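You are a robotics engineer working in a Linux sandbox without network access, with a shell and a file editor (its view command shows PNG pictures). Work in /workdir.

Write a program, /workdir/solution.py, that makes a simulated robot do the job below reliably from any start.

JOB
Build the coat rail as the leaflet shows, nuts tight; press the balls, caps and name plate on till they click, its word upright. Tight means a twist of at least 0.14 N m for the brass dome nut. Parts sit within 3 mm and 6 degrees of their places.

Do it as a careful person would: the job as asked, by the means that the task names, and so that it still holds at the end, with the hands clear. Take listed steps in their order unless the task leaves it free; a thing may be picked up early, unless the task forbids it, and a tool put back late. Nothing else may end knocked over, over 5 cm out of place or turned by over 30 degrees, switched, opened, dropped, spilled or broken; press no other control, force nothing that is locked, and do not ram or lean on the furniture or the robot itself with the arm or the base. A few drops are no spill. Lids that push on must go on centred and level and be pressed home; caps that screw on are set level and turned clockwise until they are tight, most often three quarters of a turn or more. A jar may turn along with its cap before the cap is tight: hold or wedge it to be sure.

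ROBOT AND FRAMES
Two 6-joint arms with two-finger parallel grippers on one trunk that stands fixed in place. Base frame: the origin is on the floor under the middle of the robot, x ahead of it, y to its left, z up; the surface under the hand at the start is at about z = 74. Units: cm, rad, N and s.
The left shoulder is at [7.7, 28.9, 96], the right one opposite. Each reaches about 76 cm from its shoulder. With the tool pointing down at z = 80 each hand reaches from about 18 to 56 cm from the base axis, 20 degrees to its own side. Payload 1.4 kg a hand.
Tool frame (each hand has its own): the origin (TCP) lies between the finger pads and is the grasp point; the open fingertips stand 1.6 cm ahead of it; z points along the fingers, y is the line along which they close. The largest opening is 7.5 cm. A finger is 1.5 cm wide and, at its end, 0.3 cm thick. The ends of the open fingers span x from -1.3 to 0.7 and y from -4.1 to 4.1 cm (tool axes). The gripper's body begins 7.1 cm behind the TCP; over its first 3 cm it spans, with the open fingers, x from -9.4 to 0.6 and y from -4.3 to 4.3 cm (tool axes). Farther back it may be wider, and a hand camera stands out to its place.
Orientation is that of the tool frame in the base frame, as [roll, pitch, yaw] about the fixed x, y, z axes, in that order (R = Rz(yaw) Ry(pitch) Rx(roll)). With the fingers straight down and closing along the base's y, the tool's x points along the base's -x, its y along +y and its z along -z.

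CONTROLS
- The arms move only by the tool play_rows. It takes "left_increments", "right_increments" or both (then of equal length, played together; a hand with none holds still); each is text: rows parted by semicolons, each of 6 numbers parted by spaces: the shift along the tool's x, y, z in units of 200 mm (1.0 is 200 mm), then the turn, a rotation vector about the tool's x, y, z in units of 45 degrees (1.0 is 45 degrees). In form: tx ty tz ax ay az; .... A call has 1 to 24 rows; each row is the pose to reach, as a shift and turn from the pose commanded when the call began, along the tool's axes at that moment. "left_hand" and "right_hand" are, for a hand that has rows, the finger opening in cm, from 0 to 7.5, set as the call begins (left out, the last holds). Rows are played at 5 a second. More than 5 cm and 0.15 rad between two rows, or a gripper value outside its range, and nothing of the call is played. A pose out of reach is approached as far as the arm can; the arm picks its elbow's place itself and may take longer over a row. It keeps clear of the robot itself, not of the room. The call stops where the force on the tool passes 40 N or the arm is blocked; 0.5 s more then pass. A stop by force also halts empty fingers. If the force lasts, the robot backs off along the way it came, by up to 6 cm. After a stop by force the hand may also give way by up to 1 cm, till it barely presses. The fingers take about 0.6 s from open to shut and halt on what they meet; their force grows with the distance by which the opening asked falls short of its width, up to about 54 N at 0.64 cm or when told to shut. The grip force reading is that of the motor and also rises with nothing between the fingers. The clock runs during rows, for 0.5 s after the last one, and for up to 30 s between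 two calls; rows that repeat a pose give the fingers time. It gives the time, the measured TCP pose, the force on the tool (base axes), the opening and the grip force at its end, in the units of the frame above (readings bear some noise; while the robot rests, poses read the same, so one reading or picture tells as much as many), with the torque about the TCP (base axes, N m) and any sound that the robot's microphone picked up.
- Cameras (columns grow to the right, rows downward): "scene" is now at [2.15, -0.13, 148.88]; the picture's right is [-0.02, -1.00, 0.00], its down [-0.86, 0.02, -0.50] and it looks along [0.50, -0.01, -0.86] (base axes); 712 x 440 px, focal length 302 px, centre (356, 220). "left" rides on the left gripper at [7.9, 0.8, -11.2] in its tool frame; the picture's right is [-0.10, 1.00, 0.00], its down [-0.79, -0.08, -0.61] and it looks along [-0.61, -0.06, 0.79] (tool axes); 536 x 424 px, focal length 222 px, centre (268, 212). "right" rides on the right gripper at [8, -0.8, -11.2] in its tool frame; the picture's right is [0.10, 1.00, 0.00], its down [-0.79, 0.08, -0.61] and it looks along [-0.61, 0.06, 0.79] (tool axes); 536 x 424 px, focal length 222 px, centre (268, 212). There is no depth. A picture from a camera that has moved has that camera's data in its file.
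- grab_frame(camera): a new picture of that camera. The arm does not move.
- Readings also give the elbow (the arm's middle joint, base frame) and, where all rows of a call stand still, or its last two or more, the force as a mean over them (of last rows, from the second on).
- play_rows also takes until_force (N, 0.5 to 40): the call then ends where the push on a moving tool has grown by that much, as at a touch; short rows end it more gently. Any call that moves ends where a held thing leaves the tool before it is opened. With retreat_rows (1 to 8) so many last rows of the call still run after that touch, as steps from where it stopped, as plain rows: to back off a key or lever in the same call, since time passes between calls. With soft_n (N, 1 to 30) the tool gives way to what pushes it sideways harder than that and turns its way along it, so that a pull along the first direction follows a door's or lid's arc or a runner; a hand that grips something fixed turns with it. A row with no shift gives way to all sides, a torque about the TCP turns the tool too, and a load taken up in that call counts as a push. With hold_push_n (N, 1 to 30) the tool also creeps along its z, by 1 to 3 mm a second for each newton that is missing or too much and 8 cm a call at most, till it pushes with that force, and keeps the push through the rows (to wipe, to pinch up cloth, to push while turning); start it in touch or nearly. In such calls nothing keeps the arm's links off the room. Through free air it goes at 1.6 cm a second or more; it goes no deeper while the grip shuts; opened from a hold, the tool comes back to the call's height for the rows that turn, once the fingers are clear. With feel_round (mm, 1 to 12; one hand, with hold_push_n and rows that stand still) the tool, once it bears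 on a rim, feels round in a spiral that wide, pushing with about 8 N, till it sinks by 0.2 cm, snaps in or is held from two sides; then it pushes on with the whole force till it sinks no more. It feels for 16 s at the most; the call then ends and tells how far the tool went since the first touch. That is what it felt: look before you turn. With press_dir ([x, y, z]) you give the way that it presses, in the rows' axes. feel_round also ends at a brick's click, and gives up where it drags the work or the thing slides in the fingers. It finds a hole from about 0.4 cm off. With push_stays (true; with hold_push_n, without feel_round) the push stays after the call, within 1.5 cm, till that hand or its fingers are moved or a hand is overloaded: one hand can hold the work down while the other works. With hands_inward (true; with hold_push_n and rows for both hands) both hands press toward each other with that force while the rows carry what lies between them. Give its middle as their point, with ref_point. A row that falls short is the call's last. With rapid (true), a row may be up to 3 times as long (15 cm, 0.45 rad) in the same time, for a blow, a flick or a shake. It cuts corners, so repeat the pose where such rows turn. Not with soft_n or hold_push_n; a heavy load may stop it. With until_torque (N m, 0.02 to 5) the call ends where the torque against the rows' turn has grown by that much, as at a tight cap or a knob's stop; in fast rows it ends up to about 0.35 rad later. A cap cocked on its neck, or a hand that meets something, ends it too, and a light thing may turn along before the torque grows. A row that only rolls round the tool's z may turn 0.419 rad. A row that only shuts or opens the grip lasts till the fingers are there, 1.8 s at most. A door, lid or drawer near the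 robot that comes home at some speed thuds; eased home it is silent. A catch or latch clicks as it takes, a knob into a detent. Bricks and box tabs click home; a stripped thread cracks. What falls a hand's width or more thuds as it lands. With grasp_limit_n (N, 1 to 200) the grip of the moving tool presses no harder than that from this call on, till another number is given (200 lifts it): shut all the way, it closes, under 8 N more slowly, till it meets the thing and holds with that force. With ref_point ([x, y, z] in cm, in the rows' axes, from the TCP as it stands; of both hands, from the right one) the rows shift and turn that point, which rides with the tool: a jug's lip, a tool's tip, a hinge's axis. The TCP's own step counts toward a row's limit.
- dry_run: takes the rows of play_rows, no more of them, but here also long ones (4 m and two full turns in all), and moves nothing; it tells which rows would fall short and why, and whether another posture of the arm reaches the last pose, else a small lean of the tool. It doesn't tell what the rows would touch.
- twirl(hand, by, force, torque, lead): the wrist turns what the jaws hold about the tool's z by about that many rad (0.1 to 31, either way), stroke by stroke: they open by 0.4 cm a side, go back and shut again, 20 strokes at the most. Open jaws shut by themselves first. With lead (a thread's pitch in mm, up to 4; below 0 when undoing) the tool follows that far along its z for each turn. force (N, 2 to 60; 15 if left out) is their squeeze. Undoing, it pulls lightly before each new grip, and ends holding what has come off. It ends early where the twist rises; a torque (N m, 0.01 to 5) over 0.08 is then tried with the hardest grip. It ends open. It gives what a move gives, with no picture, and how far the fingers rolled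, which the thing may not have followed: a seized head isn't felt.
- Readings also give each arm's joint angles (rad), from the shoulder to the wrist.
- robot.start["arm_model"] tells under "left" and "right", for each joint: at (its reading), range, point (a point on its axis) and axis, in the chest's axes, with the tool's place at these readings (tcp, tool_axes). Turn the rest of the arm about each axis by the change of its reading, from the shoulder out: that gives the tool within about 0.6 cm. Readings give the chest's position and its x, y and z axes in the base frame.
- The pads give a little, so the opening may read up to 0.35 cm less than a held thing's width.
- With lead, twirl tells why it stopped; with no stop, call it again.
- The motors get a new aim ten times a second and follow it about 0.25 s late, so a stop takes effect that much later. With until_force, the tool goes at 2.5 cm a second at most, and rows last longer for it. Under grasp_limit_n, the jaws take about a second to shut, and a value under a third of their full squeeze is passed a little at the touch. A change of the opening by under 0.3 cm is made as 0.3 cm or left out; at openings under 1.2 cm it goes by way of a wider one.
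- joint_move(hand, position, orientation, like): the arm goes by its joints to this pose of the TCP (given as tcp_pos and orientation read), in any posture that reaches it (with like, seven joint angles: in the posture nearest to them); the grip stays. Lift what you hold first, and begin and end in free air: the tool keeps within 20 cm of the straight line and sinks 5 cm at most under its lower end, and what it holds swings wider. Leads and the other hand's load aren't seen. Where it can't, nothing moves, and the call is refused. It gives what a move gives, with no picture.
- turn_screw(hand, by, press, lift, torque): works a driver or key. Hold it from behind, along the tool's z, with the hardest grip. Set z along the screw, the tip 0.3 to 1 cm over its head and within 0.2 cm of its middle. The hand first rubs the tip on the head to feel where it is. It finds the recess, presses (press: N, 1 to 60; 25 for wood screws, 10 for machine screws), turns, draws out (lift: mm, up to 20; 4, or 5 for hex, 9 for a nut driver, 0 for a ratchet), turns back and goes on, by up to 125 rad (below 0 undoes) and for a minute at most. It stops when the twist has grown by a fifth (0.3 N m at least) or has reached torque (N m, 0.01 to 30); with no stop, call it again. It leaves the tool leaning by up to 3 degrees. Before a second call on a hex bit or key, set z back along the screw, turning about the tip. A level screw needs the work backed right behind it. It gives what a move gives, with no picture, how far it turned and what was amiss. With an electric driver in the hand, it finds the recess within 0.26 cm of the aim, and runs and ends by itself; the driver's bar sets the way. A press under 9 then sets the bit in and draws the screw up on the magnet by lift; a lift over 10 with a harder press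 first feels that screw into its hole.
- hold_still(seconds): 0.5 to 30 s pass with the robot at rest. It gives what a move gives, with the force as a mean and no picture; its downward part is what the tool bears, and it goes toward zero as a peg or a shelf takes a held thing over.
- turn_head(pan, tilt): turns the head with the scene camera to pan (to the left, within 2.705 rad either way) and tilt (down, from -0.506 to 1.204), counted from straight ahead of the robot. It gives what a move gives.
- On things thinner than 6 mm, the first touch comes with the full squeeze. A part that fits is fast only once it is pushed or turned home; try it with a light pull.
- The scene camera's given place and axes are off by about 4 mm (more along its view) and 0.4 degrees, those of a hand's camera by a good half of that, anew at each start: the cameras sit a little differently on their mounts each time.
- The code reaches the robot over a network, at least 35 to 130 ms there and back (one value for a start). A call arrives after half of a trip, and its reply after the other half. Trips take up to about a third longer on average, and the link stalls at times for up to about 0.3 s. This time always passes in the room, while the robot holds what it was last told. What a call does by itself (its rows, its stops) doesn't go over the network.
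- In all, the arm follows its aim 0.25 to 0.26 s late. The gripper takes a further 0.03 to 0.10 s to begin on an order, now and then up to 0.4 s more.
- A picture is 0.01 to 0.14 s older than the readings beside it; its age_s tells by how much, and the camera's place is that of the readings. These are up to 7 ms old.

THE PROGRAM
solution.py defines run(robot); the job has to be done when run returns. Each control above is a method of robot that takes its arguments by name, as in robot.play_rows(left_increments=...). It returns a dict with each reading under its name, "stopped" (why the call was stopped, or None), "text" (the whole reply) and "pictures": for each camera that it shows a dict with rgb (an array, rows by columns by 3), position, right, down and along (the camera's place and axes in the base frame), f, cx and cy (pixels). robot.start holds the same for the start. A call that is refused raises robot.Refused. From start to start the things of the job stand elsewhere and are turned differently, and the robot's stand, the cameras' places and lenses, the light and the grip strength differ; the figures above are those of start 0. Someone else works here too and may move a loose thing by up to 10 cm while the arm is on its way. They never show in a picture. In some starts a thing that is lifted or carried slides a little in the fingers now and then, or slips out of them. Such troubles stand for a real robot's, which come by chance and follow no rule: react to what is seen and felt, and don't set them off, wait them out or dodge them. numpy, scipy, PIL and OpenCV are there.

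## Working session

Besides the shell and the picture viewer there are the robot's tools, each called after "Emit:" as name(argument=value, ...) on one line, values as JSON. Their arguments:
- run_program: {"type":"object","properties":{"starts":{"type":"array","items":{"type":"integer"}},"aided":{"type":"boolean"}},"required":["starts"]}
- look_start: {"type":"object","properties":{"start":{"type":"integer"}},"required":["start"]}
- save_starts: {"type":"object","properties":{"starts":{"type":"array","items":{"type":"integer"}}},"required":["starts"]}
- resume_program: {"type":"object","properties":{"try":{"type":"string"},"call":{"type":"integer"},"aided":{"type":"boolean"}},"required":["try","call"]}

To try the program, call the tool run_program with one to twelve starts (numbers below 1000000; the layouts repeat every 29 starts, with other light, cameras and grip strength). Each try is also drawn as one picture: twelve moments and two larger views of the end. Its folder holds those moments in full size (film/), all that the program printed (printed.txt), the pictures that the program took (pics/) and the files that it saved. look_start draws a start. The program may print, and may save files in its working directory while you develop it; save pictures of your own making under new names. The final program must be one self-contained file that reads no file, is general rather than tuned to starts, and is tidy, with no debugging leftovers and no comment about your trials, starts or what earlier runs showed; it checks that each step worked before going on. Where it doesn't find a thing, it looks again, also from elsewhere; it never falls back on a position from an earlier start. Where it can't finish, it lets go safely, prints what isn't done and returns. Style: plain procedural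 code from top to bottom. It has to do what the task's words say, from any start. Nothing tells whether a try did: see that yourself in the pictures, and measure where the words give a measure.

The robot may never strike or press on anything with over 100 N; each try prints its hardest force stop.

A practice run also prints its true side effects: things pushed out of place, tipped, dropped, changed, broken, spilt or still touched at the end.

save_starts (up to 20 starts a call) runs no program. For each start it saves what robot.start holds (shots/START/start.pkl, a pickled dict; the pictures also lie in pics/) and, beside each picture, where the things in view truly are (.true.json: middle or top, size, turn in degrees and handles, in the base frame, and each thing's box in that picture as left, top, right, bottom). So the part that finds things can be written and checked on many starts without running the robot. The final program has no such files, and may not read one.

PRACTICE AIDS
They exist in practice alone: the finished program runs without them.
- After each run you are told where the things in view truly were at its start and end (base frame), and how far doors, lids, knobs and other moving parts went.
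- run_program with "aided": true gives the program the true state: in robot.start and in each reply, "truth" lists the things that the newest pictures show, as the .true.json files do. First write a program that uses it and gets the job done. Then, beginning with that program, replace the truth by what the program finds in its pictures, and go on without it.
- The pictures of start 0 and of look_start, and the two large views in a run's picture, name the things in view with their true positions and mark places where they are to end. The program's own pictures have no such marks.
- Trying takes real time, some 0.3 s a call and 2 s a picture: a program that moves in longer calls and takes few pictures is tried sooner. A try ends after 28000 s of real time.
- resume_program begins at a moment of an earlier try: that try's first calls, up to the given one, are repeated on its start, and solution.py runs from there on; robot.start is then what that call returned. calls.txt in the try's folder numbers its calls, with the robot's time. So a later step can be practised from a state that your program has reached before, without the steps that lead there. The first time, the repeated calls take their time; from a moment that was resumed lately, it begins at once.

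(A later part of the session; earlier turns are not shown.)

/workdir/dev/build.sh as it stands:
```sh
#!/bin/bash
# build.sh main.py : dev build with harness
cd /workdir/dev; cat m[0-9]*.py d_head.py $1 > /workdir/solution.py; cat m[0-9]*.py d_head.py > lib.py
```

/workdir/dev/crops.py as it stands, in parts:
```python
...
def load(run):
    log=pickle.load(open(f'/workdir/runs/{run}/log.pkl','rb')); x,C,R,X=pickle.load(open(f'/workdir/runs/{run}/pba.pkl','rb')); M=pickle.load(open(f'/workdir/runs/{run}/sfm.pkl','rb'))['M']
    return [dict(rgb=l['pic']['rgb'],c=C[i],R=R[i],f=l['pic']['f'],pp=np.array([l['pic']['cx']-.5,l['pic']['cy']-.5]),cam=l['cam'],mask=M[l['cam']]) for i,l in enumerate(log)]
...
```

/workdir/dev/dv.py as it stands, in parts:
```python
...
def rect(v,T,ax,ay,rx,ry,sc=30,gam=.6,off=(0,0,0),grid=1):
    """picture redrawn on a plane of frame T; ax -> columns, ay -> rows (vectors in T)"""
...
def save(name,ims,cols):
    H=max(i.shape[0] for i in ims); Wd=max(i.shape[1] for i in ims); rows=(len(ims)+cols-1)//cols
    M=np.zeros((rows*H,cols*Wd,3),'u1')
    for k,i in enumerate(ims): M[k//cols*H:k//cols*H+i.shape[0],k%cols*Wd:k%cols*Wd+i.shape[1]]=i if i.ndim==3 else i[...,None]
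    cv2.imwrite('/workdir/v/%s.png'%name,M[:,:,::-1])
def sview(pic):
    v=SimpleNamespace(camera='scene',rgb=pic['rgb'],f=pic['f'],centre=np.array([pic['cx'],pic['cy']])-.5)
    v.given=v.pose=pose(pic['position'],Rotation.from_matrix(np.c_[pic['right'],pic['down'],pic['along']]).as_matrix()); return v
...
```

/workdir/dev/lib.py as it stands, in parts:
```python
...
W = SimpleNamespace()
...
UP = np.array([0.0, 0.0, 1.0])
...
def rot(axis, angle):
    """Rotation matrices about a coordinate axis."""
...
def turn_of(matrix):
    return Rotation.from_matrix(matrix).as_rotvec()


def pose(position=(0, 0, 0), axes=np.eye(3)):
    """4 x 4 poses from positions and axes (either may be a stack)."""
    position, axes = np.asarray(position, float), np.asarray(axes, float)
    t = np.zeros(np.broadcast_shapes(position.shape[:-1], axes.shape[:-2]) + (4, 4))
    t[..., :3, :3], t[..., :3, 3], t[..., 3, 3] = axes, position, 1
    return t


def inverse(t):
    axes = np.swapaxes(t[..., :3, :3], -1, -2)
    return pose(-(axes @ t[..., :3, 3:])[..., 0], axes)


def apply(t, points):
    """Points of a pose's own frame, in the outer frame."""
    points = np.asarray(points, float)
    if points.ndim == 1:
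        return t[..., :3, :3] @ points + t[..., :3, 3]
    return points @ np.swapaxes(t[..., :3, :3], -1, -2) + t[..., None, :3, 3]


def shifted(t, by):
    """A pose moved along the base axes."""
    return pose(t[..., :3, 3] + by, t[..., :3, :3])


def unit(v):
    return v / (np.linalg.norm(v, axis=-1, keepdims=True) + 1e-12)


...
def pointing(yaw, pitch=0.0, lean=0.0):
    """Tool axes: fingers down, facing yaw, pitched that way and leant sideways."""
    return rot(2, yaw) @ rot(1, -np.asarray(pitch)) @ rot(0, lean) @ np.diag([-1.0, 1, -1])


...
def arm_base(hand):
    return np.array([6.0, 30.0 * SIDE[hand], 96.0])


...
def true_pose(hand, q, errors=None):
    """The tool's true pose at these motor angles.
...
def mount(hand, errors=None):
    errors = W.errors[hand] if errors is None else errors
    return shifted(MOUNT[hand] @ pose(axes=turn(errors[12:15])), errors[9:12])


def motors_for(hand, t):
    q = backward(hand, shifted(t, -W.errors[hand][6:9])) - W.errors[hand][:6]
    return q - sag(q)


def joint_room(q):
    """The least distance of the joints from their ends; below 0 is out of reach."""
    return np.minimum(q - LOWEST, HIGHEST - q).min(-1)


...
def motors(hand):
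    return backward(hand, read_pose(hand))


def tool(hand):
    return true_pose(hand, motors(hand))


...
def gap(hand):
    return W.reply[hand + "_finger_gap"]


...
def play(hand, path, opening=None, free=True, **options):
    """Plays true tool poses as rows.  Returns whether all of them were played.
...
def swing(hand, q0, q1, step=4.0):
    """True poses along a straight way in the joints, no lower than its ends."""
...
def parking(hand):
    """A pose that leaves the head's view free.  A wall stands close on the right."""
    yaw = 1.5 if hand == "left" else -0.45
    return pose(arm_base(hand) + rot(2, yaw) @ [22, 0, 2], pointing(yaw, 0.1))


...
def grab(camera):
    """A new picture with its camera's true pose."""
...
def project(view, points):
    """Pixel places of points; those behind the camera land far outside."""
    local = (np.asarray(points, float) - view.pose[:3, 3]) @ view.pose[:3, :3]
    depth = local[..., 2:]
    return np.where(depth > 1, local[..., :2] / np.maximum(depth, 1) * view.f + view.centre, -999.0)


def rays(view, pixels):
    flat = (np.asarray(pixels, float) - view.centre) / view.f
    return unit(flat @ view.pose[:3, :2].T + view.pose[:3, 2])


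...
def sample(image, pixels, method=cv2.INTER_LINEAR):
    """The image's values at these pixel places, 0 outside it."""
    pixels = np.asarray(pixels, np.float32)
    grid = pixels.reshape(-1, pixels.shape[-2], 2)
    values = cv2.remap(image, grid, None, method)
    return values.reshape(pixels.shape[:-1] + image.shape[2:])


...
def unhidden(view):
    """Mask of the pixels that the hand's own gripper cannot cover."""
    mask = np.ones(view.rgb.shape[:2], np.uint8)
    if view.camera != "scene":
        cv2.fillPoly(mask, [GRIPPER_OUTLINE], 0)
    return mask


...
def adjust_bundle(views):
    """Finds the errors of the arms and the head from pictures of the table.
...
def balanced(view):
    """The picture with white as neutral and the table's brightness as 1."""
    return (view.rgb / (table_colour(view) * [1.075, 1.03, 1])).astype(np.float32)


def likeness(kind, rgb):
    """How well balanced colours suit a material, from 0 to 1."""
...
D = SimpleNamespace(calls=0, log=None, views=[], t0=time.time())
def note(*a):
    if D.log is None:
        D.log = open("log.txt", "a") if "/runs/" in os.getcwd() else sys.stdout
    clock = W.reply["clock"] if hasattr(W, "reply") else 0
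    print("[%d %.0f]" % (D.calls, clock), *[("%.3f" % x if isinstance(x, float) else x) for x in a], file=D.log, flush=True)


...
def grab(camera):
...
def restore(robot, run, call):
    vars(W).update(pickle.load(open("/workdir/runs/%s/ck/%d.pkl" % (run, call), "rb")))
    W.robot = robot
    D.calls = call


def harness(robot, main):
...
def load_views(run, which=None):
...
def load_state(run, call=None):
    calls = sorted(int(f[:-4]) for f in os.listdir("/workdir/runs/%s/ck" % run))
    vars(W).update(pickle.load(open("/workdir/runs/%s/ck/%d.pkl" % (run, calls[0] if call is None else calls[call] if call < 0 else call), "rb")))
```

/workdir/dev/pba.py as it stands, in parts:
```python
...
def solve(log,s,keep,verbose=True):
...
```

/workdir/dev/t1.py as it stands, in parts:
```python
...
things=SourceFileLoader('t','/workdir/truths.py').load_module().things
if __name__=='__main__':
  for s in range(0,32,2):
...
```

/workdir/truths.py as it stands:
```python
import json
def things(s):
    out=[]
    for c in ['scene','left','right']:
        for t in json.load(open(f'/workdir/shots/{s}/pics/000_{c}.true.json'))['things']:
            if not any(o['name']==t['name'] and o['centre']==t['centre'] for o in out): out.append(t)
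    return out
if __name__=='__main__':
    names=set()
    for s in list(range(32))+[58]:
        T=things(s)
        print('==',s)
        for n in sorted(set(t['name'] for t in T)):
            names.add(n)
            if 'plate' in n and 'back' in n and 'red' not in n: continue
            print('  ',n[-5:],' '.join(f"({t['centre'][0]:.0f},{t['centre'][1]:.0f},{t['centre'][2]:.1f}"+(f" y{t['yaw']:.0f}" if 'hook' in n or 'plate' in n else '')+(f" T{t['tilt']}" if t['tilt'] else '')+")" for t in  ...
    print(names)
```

View /workdir/v/o.png

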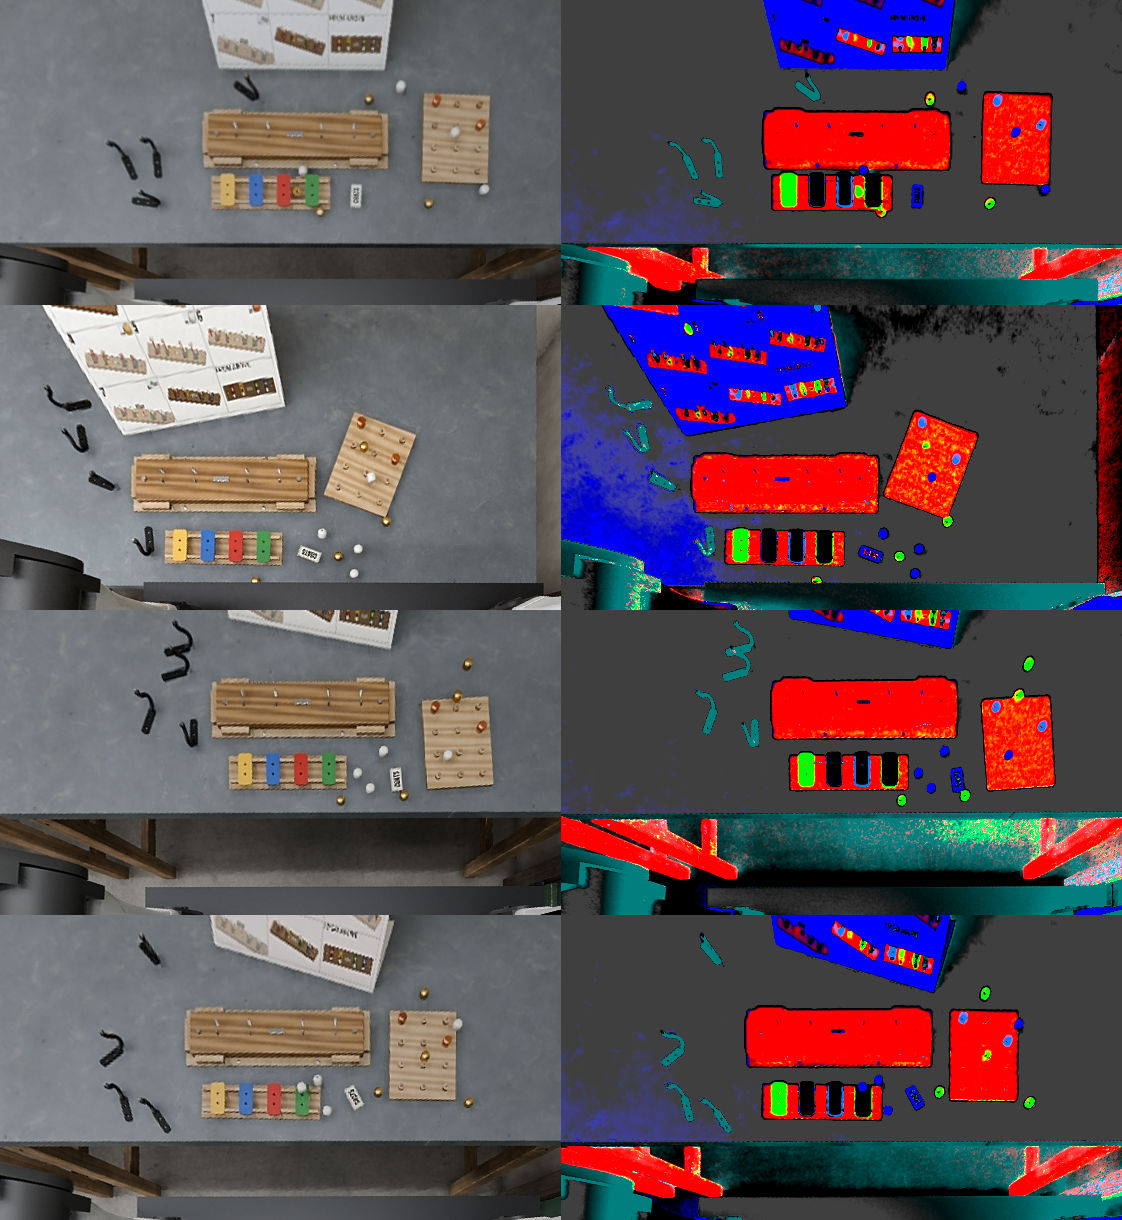

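```bash
cd /workdir/dev; export OMP_NUM_THREADS=1 OPENBLAS_NUM_THREADS=1
cat > t2.py <<'E'
from dv import *
load_state('008_start0')
L=pickle.load(open('/workdir/runs/007_start0/log.pkl','rb'))
print(type(L),len(L)); e=L[0] if isinstance(L,list) else L
print({k:(type(x).__name__) for k,x in e.items()} if isinstance(e,dict) else [type(x) for x in e])
E
python3 t2.py; sed -n 1,57p e2.py | grep -n "log\|tag" | head
```

```text
<class 'list'> 32
{'cam': 'str', 'tag': 'str', 'pic': 'dict', 'truth': 'NoneType', 'read': 'dict', 'cmd': 'dict'}
2:    F=open('log.txt','w'); log=[]
20:    def grab(c,tag=''):
22:        log.append(dict(cam=c,tag=tag,pic=r['pictures'][c],truth=r.get('truth'),read={k:v for k,v in S['r'].items() if k not in('pictures','truth')},cmd=dict(cmd)))
23:    def show(tag,h,p,R):
24:        pp,RR=pose(S['r'],h); print(tag,'%.1f'%S['r']['clock'],np.round(pp-p,2),np.round(1000*(ik(h,pp,RR)[0]-ik(h,p,R)[0])).astype(int),S['r'][h+'_contact_force'],file=F)
57:    pickle.dump(log,open('log.pkl','wb'))
```

```bash
cd /workdir/dev; export OMP_NUM_THREADS=1 OPENBLAS_NUM_THREADS=1; cat >> dv.py <<'E'
def old_views(run):
    out=[]
    for e in pickle.load(open('/workdir/runs/%s/log.pkl'%run,'rb')):
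        v=sview(e['pic']); v.camera=e['cam']; v.tag=e.get('tag')
        if v.camera!='scene':
            W.reply=e['read']; v.q=motors(v.camera); v.gap=gap(v.camera); v.tool=true_pose(v.camera,v.q); v.pose=v.tool@mount(v.camera)
        out.append(v)
    return out
def crop(v,c,half=2.2,n=200,gam=.8,grid=0):
    d=unit(np.array(c)-v.pose[:3,3]); r=unit(np.cross(d,UP)); dn=np.cross(d,r)
    return rect(v,pose(c,np.c_[r,dn,d]),[1,0,0],[0,1,0],(-half,half),(-half,half),sc=n/2/half,gam=gam,grid=grid)
E
cat > t2.py <<'E'
from dv import *
load_state('008_start0')
V=old_views('007_start0')
for i,v in enumerate(V): print(i,v.tag,v.camera,v.pose[:3,3].round(0),end='; ')
ims=[]
for c,yaw in (([48.6,45.2,74],95),([47.9,52.4,74],115),([38.1,47.3,74],-8)):
    T=pose(c,rot(2,np.radians(yaw)))
    ok=[v for v in V if v.camera=='left' and sample(unhidden(v),project(v,apply(T,[[0,4,0],[0,-4,7],[0,-4,0]])),0).all()]
    def side(v): d=apply(inverse(T),v.pose[:3,3])-[0,0,3]; return -abs(d[0])/np.linalg.norm(d)
    ok.sort(key=side)
    for v in ok[:2]:
        print(apply(inverse(T),v.pose[:3,3]))
        ims.append(rect(v,T,[0,1,0],[0,0,-1],(-5.5,5.5),(-8,2),sc=45,gam=.5))
save('o',ims,3)
E
python3 t2.py
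```

```text
0 hook left [42. 29. 88.]; 1 hook left [36. 33. 88.]; 2 hook left [32. 40. 88.]; 3 hook left [31. 47. 88.]; 4 hook left [33. 55. 88.]; 5 rail left [37. 18. 85.]; 6 rail left [42. 18. 88.]; 7 rail left [38. 27. 84.]; 8 rail left [40. 17. 85.]; 9 rail left [50. 32. 86.]; 10 cap right [ 39. -37.  85.]; 11 cap right [ 46. -49.  85.]; 12 bg right [ 31. -25. 104.]; 13 grip right [ 31. -25. 104.]; 14 grip right [ 31. -25. 104.]; 15 grip right [ 31. -25. 104.]; 16 grip right [ 31. -25. 104.]; 17 grip right [ 31. -25. 104.]; 18 grip right [ 31. -25. 104.]; 19 grip right [ 31. -25. 104.]; 20 grip right [ 31. -25. 104.]; 21 grip right [ 31. -25. 104.]; 22 grip right [ 31. -25. 104.]; 23 grip right [ 31. -25. 104.]; 24 grip right [ 31. -25. 104.]; 25 grip right [ 31. -25. 104.]; 26 grip right [ 31. -25. 104.]; 27 grip right [ 31. -25. 104.]; 28 grip right [ 31. -25. 104.]; 29 grip right [ 31. -25. 104.]; 30 grip right [ 31. -25. 104.]; 31 grip right [ 31. -25. 104.]; [ 8.237 12.057 13.912]
[-7.134 -0.836 14.076]
[-5.603  6.755 13.912]
```

View /workdir/v/o.png

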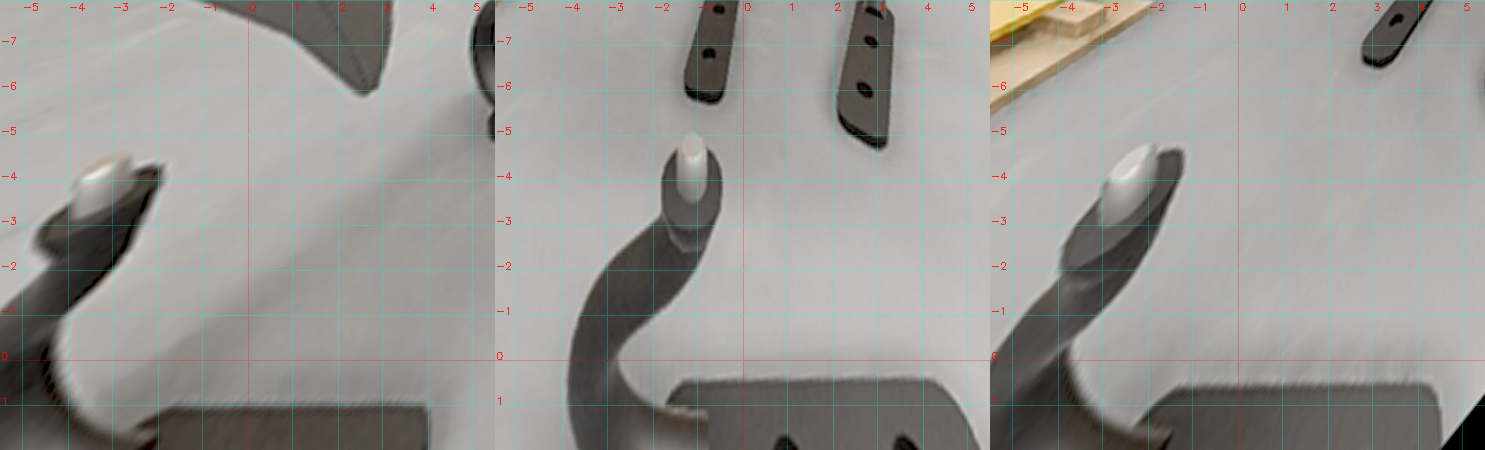

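```bash
cd /workdir/dev; export OMP_NUM_THREADS=1 OPENBLAS_NUM_THREADS=1; cat > e5.py <<'E'
def go(hand, t, opening=None):
    q = motors_for(hand, t)
    if joint_room(q) < 0.02:
        note("unreachable", hand, q); return False
    path = swing(hand, motors(hand), q)
    play(hand, np.r_[path, path[-1:], path[-1:]], opening)
    return True

def ring(hand, tag, c, z, yaws, back=0.0, pitches=(0.9, 0.35)):
    D.tag = tag
    facing = np.arctan2(*(np.array(c) - arm_base(hand)[:2])[::-1])
    go(hand, pose([*tool(hand)[:2, 3], 88], tool(hand)[:3, :3]))
    go(hand, pose([*c, 88], pointing(facing, 0.7)))
    for k, pitch in enumerate(pitches):
        for y in (yaws if k == 0 else yaws[::-1]):
            if go(hand, pose(np.r_[c, z] + rot(2, facing + y) @ [-back + 2 * k, 0, 0], pointing(facing + y, pitch))):
                grab(hand)

def main(robot):
    restore(robot, "008_start0", 65)
    ring("left", "hook", [37.5, 47.3], 84, [-1.0, -0.5, 0, 0.5], 1)
    ring("left", "stud", [53.5, 24.8], 81, [-0.6, 0, 0.6], 0)
    ring("left", "clip", [53, 10.3], 81, [-0.4, 0, 0.5], 0, (0.9, 0.5))
    ring("left", "name", [39.5, -4], 80, [-0.5, 0, 0.5], 0)
    go("left", shifted(tool("left"), [-5, 0, 10])); go("left", parking("left"))
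    go("right", parking("right"))
    ring("right", "nut", [37.6, -23.7], 77.5, [-0.6, 0, 0.6], 0)
    ring("right", "ball", [41, -37.6], 78, [-0.6, 0, 0.6], 0)
    ring("right", "cap", [56.6, -35.5], 80, [-0.4, 0, 0.4], 0, (0.9, 0.5))

def run(robot):
    harness(robot, main)
E
./build.sh e5.py
```

```text
(no output)
```

Emit:
resume_program(try="008_start0", call=65)

```text
start 0: the program ran to its end; ended at 204 s after 102 calls; force stops 0; side effects: none; picture: runs/010_start0/film.png
truly, at the start (base frame, cm): red back plate middle [40.7, 13.0, 75.7], turned -90.0 degrees; swan neck hook middle [48.6, 45.2, 77.3], turned 95.0 degrees; yellow back plate middle [40.7, 26.9, 75.7], turned -90.0 degrees; swan neck hook middle [66.1, 22.2, 77.3], turned -37.0 degrees; green back plate middle [40.7, 5.9, 75.7], turned -90.0 degrees; swan neck hook middle [47.9, 52.4, 77.3], turned 115.0 degrees; blue back plate middle [40.7, 19.9, 75.7], turned -90.0 degrees; swan neck hook middle [38.1, 47.3, 77.3], turned -8.0 degrees; brass dome nut middle [35.5, 3.9, 75.1], turned 83.0 degrees; white ball middle [55.3, -29.9, 75.9], turned 141.0 degrees; brass dome nut middle [38.0, -23.7, 74.9], turned -32.0 degrees; white ball middle [41.4, -37.6, 75.0], turned -2.0 degrees; brass dome nut middle [64.5, -8.5, 74.9], turned -35.0 degrees; white ball middle [45.9, 8.2, 75.1], turned -93.0 degrees; brass dome nut middle [40.3, 9.9, 75.6], turned 142.0 degrees; white ball middle [67.4, -16.5, 75.0], turned -115.0 degrees
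truly, at the end (base frame, cm): red back plate middle [40.7, 13.0, 75.7], turned -90.0 degrees; swan neck hook middle [48.6, 45.2, 77.3], turned 95.0 degrees; yellow back plate middle [40.7, 26.9, 75.7], turned -90.0 degrees; swan neck hook middle [66.1, 22.2, 77.3], turned -37.0 degrees; green back plate middle [40.7, 5.9, 75.7], turned -90.0 degrees; swan neck hook middle [47.9, 52.4, 77.3], turned 115.0 degrees; blue back plate middle [40.7, 19.9, 75.7], turned -90.0 degrees; swan neck hook middle [38.1, 47.3, 77.3], turned -8.0 degrees; brass dome nut middle [35.5, 3.9, 75.1], turned 83.0 degrees; white ball middle [55.3, -29.9, 75.9], turned 141.0 degrees; brass dome nut middle [38.0, -23.7, 74.9], turned -32.0 degrees; white ball middle [41.4, -37.6, 75.0], turned -2.0 degrees; brass dome nut middle [64.5, -8.5, 74.9], turned -35.0 degrees; white ball middle [45.9, 8.2, 75.1], turned -93.0 degrees; brass dome nut middle [40.3, 9.9, 75.6], turned 142.0 degrees; white ball middle [67.4, -16.5, 75.0], turned -115.0 degrees
```

```bash
cd /workdir/dev; export OMP_NUM_THREADS=1 OPENBLAS_NUM_THREADS=1; cut -c1-200 ../runs/010_start0/log.txt | head; cat > t2.py <<'E'
from dv import *
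V=load_views('010_start0')
C=dict(hook=([37.5,47.3,77],6),stud=([53.3,25.5,76.6],4),clip=([53,10.3,76.4],3.5),name=([39.3,-4,74.6],4),nut=([37.6,-23.7,74.7],2),ball=([41,-37.6,74.8],2),cap=([56.6,-35.5,76],2.2))
ims=[]
for tag,(c,h) in C.items():
    vs=[v for v in V if v.tag==tag]
    if tag=='hook': vs=[vs[i] for i in (0,1,2,3,5,7) if i<len(vs)]
    row=[crop(v,c,h,230,.7) for v in vs][:6]; ims+=row+[row[0]*0]*(6-len(row))
save('o',ims,6)
E
python3 t2.py
```

```text
[71 91] unreachable left [ 0.5   -0.003  2.681 -0.488  0.01  -0.01 ]
[131 164] unreachable right [ 0.167  0.363  2.759 -0.831 -0.01   0.022]
[167 204] END cpu 1 real 111
```

View /workdir/v/o.png

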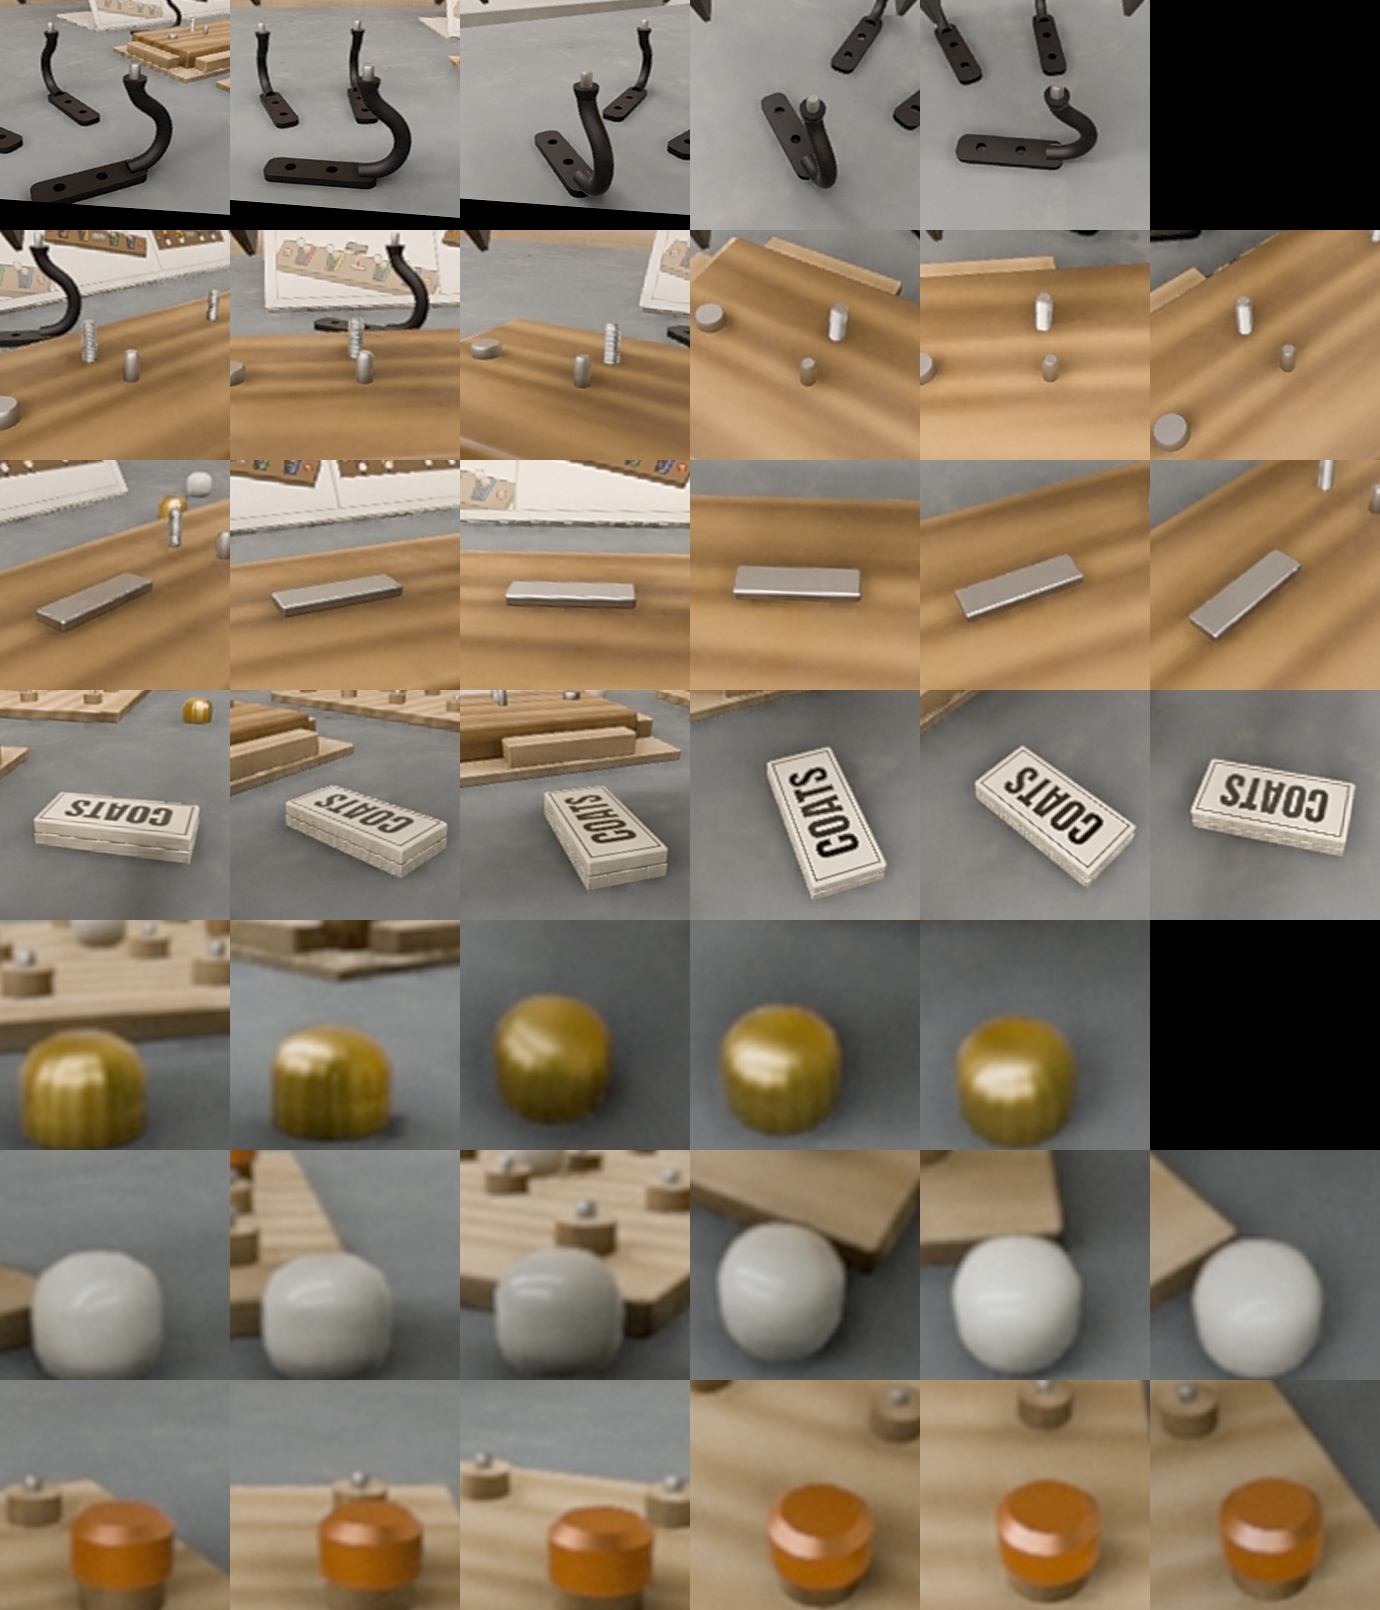

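```bash
cd /workdir/dev; export OMP_NUM_THREADS=1 OPENBLAS_NUM_THREADS=1
cat > m1b_shapes.py <<'E'


# ------------------------------------------------------------------ shapes
# A shape is a list of convex pieces, each given by its corners.

def lathe(profile, at=(0, 0, 0), n=20):
    """A round piece from its (radius, height) profile."""
    around = np.linspace(0, 2 * np.pi, n, endpoint=False)
    return np.array([(r * np.cos(a), r * np.sin(a), z) for r, z in profile for a in around]) + at


def slab(half_x, half_y, low, high, radius=0.0, at=(0, 0, 0)):
    """A box whose upright edges are rounded."""
    corner = lathe([(radius, low), (radius, high)], n=16 if radius else 1)
    return np.concatenate([corner + [sx * (half_x - radius), sy * (half_y - radius), 0]
                           for sx in (1, -1) for sy in (1, -1)]) + at


def tube(spine, radius):
    """Pieces of a round rod that bends in the xz plane."""
    spine = np.asarray(spine, float)
    along = np.gradient(spine, axis=0)
    rings = [lathe([(radius, 0)], n=12) @ rot(1, np.arctan2(d[0], d[2])).T + p for p, d in zip(spine, along)]
    return [np.r_[a, b] for a, b in zip(rings, rings[1:])]


# A finger, level by level from its tip: z, least x, thickness.  Its other edge runs along FINGER_EDGE.
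FINGER = np.array([[1.6, -0.9, 0.2], [1.2, -1.3, 0.27], [0, -2.2, 0.5], [-1.2, -3.2, 0.9], [-2.6, -4.5, 1.5],
                   [-3.8, -6.0, 2.2], [-4.8, -8.0, 2.8], [-5.5, -9.4, 3.3], [-7.0, -9.4, 3.3]])
FINGER_EDGE = 0.7


def finger_shape(opening):
    levels = [np.array([(x, opening / 2 + y, z) for x in (least, FINGER_EDGE) for y in (0, thick)])
              for z, least, thick in FINGER]
    return [np.r_[a, b] * [1, side, 1] for a, b in zip(levels, levels[1:]) for side in (1, -1)]
E
cat > m5_fit.py <<'E'


# -------------------------------------------------------- fitting outlines

def contour(view, shape, t, spacing=2.0):
    """Spots on a shape's outline: its own points there, their pixels and the outward normals."""
    points, normals, edges = [], [], []
    for piece in shape:
        pixels = project(view, apply(t, piece[:, :3]))
        order = cv2.convexHull(pixels.astype(np.float32), returnPoints=False)[:, 0]
        order = np.r_[order, order[0]]
        sides = np.diff(pixels[order], axis=0)
        ends = np.r_[0, np.cumsum(np.hypot(*sides.T) + 1e-9)]
        at = np.arange(0.5, min(ends[-1] / spacing, 400)) * spacing
        k = np.searchsorted(ends, at) - 1
        share = ((at - ends[k]) / (ends[k + 1] - ends[k]))[:, None]
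        outward = unit(sides @ [[0, -1], [1, 0]])
        points.append(piece[order[k]] * (1 - share) + piece[order[k + 1]] * share)
        normals.append(outward[k])
        edges.append((outward, (outward * pixels[order[:-1]]).sum(1)))
    points, normals = np.concatenate(points), np.concatenate(normals)
    pixels = project(view, apply(t, points[:, :3]))
    keep = np.ones(len(points), bool)
    for outward, limit in edges if len(shape) > 1 else []:
        keep &= ((pixels + 0.7 * normals) @ outward.T - limit).max(1) > 0
    return points[keep], pixels[keep], normals[keep]


def paint(view, shape, t, margin=0):
    """Mask of the pixels that a shape covers."""
    mask = np.zeros(view.rgb.shape[:2], np.uint8)
    for piece in shape:
        pixels = project(view, apply(t, piece))
        if pixels.min() > -900:
            cv2.fillConvexPoly(mask, cv2.convexHull(np.round(pixels).astype(np.int32)), 1)
    return cv2.dilate(mask, np.ones((2 * margin + 1,) * 2, np.uint8))


def prepare(view):
    """Adds the balanced colours, and the mask of what the fingers leave free."""
    view.colours = balanced(view)
    view.free = np.pad(np.ones(np.subtract(view.rgb.shape[:2], 6), np.uint8), 3)
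    if view.camera != "scene":
        view.free &= 1 - paint(view, finger_shape(view.gap), view.tool, 3)
    return view


def edge_scores(view, material, pixels, normals, reach):
    """How much each offset along the normals looks like the material's border, from 0 to 1."""
    n = int(2 * reach)
    colours = sample(view.colours, pixels[:, None] + np.arange(-n - 6, n + 7)[:, None] / 2 * normals[:, None])
    tones = colours @ np.array([[0.3, 1.2, -1.5], [0.4, 0, 3], [0.3, -1.2, -1.5]], np.float32)
    step = np.linalg.norm(tones[:, 8:-4] - tones[:, 4:-8], axis=-1)
    step = (step / (0.1 + cv2.dilate(step, np.ones((1, 9))))) ** 2
    like = cv2.blur(likeness(material, colours), (3, 1))
    inside, outside = like[:, 2:-10], like[:, 10:-2]
    return np.arange(-n, n + 1) / 2, step * np.clip(0.25 + 0.75 * inside - 0.5 * outside, 0, 1)
E
./build.sh e5.py; cat > shp.py <<'E'
from dv import *
def fit_any(views, material, build, x, sig, reach=(8,4,2.5,2.5), show=None, c=None, half=3):
    x=np.array(x,float); x0=x.copy(); sig=np.array(sig,float); I=np.eye(4)
    for r in reach:
        base=build(x); cols=[build(x+1e-3*e) for e in np.eye(len(x))]
        shape=[np.concatenate([p]+[(cc[i]-p)/1e-3 for cc in cols],1) for i,p in enumerate(base)]
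        Js,Ss=[],[]
        for v in views:
            P,px,n=contour(v,shape,I,1.5); k=sample(v.free,px,0)>0 if len(px) else []
            if not np.any(k): continue
            P,px,n=P[k],px[k],n[k]
            D3=P[:,3:].reshape(len(P),-1,3)
            Js.append(((project(v,P[:,None,:3]+1e-3*D3)-px[:,None])*n[:,None]).sum(-1)/1e-3)
            off,S=edge_scores(v,material,px,n,r); Ss.append(S)
        J,S=np.concatenate(Js),np.concatenate(Ss); d=np.zeros(len(x))
        for s in np.geomspace(r/2,max(r/6,.7),12):
            w=S*np.exp(-.5*((off-(J@d)[:,None])/s)**2); tot=w.sum(1); m=(w@off)/(tot+1e-6); cw=tot/(2.5*s)/.5**2
            d=np.linalg.solve((J.T*cw)@J+np.diag(sig**-2),(J.T*cw)@m+(x0-x)/sig**2)
        x=x+d
    q=np.mean([np.interp(a,off,s) for a,s in zip(J@d,S)])
    return x,q
def overlay(v,shape,t,c,half,n=230):
    im=crop(v,c,half,n,.7); P,px,nn=contour(v,shape,t,1.5)
    d=unit(np.array(c)-v.pose[:3,3]); r=unit(np.cross(d,UP)); dn=np.cross(d,r); ray=rays(v,px)
    Q=v.pose[:3,3]+ray*(((c-v.pose[:3,3])@d)/(ray@d))[:,None]-c
    for a,b in zip((Q@r+half)*n/2/half,(Q@dn+half)*n/2/half): cv2.circle(im,(int(round(a)),int(round(b))),0,(0,255,255),2 if n>250 else 1)
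    return im
if __name__=='__main__':
    V=[prepare(v) for v in load_views('010_start0')]; ims=[]
    def go(tag,mat,build,x,sig,half,zc=0,first=3):
        vs=[v for v in V if v.tag==tag]; s0=np.array(sig,float); s0[first:]=1e-3
        x,q=fit_any(vs,mat,build,x,s0,(16,10,6,4))
        x,q=fit_any(vs,mat,build,x,sig,(4,3,2.5,2.5,2.5)); print(tag,x.round(2),round(q,2))
        row=[overlay(v,build(x),np.eye(4),x[:3]+[0,0,zc],half) for v in vs][:6]; ims.extend(row+[row[0]*0]*(6-len(row))); return x
    go('ball','ball',lambda x:[lathe([(x[3],-1),(x[4],-.75),(x[5],x[6]),(x[5],x[7]),(x[8],.7),(x[9],1)],x[:3])],[41,-37.6,74.4,.6,.9,1.1,-.4,.4,.9,.4],[1]*3+[.2]*7,1.6)
    go('nut','nut',lambda x:[lathe([(x[3],0),(x[3],x[4]),(x[5],1.4),(x[6],1.7)],x[:3])],[37.6,-23.7,73.4,1.08,1.0,.85,.4],[1]*3+[.2]*4,1.6,.85)
    go('cap','cap',lambda x:[lathe([(x[3],0),(x[3],x[4]),(x[5],x[6])],x[:3])],[56.6,-35.8,74.9,1.05,.85,.75,1.15],[1]*3+[.2]*4,1.6,.6)
    go('name','name',lambda x:[slab(x[4],x[5],-x[6],0)@rot(2,x[3]).T+x[:3]],[39.3,-4,74.6,0,2.7,1.2,.9],[1]*3+[.3]+[.2]*3,3.5,-.4,4)
    save('o',ims,6)
    for v in V:
        if v.tag=='hook': print(v.pose[:3,3])
E
python3 shp.py
```

```text
ball [ 40.8  -37.23  74.04   0.54   0.92   1.09  -0.41   0.46   1.02   0.33] 0.31
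nut [ 37.51 -23.27  73.05   1.03   1.15   0.88   0.27] 0.46
cap [ 56.81 -35.75  74.33   1.05   0.88   0.77   1.17] 0.42
name [39.21 -4.63 74.08 -0.04  2.73  1.36  0.57] 0.27
[25.258 54.633 84.681]
[23.113 47.754 84.483]
[29.345 35.626 84.605]
[31.672 39.008 91.597]
[28.306 42.85  91.393]
[27.533 47.83  91.425]
[28.967 52.625 91.439]
```

View /workdir/v/o.png

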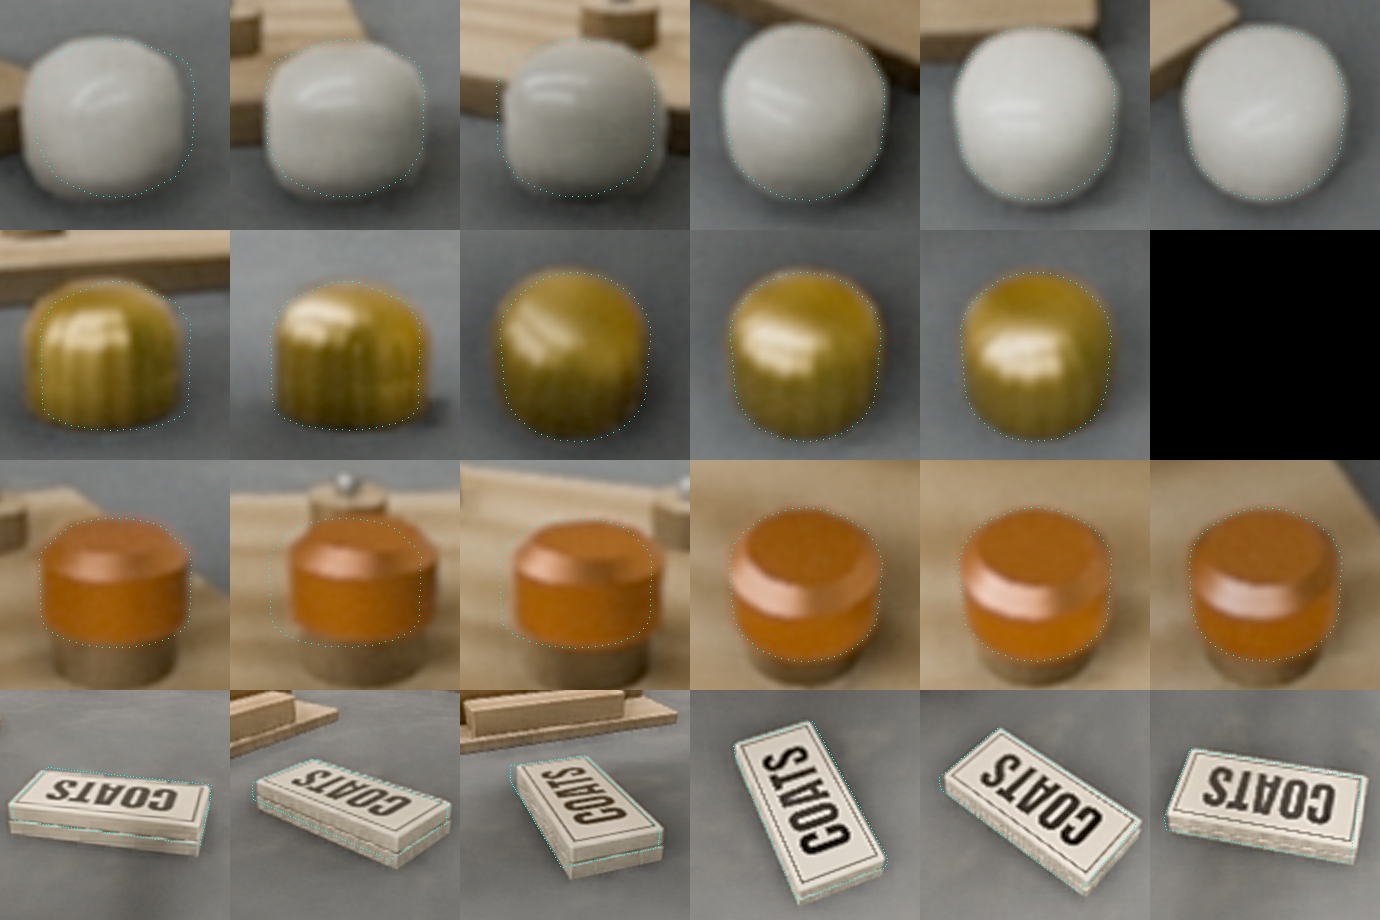

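```bash
cd /workdir/dev; export OMP_NUM_THREADS=1 OPENBLAS_NUM_THREADS=1; grep bundle -A3 ../runs/008_start0/log.txt | cut -c1-700; cat > t2.py <<'E'
from dv import *
load_state('008_start0')
A=load_views('008_start0'); B=load_views('010_start0'); C=old_views('006_start0')
print(len(C),[v.camera[0] for v in C].count('s'))
C=[v for v in C if v.camera!='scene']
V=A+B+C[::2]
t0=time.time(); adjust_bundle(V); print(time.time()-t0)
pickle.dump((W.errors,W.head_error,[v.pose for v in V]),open('/tmp/big.pkl','wb'))
for v in V[1:]:
    d=inverse(true_pose(v.camera,v.q)@mount(v.camera))@v.pose
    if v in B[::3]: print(v.camera,v.tag,v.q.round(1),d[:3,3].round(2),np.degrees(turn_of(d[:3,:3])).round(2))
E
sed -i 's/if v in B\[::3\]/if any(v is b for b in B[::3])/' t2.py; python3 t2.py | cut -c1-900
```

```text
[65 81] bundle 312 19 [78  6 62 11 50 47 19 69 13 47 27 11 32 27 39 23 29 55 29 57 36 55 58 40 65 62 41 39 25] 0.301 [-0.001  0.005 -0.006  0.032 -0.013  0.008  0.425  0.337 -0.602 -0.108 -0.229  0.381 -0.002  0.     0.001] [ 0.    -0.002 -0.    -0.066 -0.013 -0.041 -1.726  0.365 -0.31   0.059 -0.068 -0.159 -0.001  0.003  0.002] [ 0.144 -0.078 -0.355 -0.01   0.008  0.003]
[65 81] True
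[65 81] CHECKPOINT calibrated call 65 cpu 7 real 81
[65 81] END cpu 7 real 81
93 3Traceback (most recent call last):
  File "/workdir/dev/t2.py", line 7, in <module>
    t0=time.time(); adjust_bundle(V); print(time.time()-t0)
                    ~~~~~~~~~~~~~^^^
  File "/workdir/dev/lib.py", line 475, in adjust_bundle
    bare = bare_table(views[0], points)
           ^^^^^^^^^^
NameError: name 'bare_table' is not defined
```

```bash
cd /workdir/dev; export OMP_NUM_THREADS=1 OPENBLAS_NUM_THREADS=1; cat >> m4_scene.py <<'E'


def bare_table(view, points):
    """Whether the head's picture shows nothing but table about these points."""
    bare = cv2.erode((likeness("table", cv2.blur(balanced(view), (3, 3))) > 0.5).astype(np.uint8), np.ones((9, 9), np.uint8))
    return sample(bare, project(view, points), cv2.INTER_NEAREST) > 0
E
./build.sh e5.py; python3 t2.py | cut -c1-1100
```

```text
93 3
[0 198] bundle 966 120 [137  39  63  22  42  65  71  77  36  66  36  40  41  33  46  13  31  51  44  58  33  48  80  58  89  83  53  44  45   0   0   0  23  21  25   9   0   0   0  15  22  13   0   0   0  14  20  17   0
   0   0  15  19  27   0   0   0   0   0   0   0   0   0   0   0   0   0   0  15  26  30  33 104  41  48  47  45  56  29  53  57  69  74  64  40  39  31  32  71  31  44  52  28  60  62  51  32  63
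  39   9  63  71  62  50  51  59  65  54  76  56  73  66  55  47  59  42] 0.374 [-0.     0.003 -0.004  0.032 -0.011  0.008  0.35   0.23   0.247 -0.134 -0.243  0.437 -0.002  0.001  0.002] [ 0.001 -0.    -0.001 -0.065 -0.015 -0.04  -1.81   0.238  0.631  0.05  -0.073 -0.095 -0.002  0.002  0.002] [ 0.162 -0.051  0.504 -0.011  0.01   0.002]
19.68241834640503
left hook [0.8 0.3 2.2 0.3 0.9 1.2] [0. 0. 0.] [0. 0. 0.]
left hook [ 0.5  0.3  2.   0.5 -0.2 -0.5] [-0.04  0.01 -0.02] [-0.05 -0.11 -0.01]
left hook [0.5 0.4 1.9 0.6 0.3 1. ] [-0.    0.02  0.02] [-0.03 -0.05  0.03]
left stud [-0.3  0.6  2.  -0.2 -0.6 -0.5] [0. 0. 0.] [0. 0. 0.]
left stud [-0.1  0.8  1.3  0.7  0.2  0.6] [ 0.08 -0.02 -0.07] [-0.01  0.17 -0.03]
left clip [-0.5  0.6  1.9 -0.2 -0.5 -0.4] [0. 0. 0.] [0. 0. 0.]
left clip [-0.4  0.8  1.3  0.5  0.2  0.4] [-0.07  0.04  0.03] [-0.02 -0.13  0.06]
left name [-0.9  0.6  2.  -0.3 -0.5 -0.4] [0. 0. 0.] [0. 0. 0.]
left name [-0.8  0.8  1.3  0.6  0.2  0.5] [ 0.08 -0.03 -0.06] [0.05 0.14 0.  ]
right nut [ 0.2  0.5  2.1  0.3 -0.2 -0.5] [0. 0. 0.] [0. 0. 0.]
right ball [-0.   0.4  2.5 -0.4  0.6  0.6] [0. 0. 0.] [0. 0. 0.]
right ball [-0.2  0.6  1.9  0.4 -0.2 -0.5] [0. 0. 0.] [0. 0. 0.]
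right cap [-0.   0.7  1.8 -0.2  0.4  0.4] [0. 0. 0.] [0. 0. 0.]
right cap [-0.1  0.9  1.2  0.6 -0.2 -0.3] [-0.03  0.   -0.01] [-0.01 -0.03 -0.02]
```

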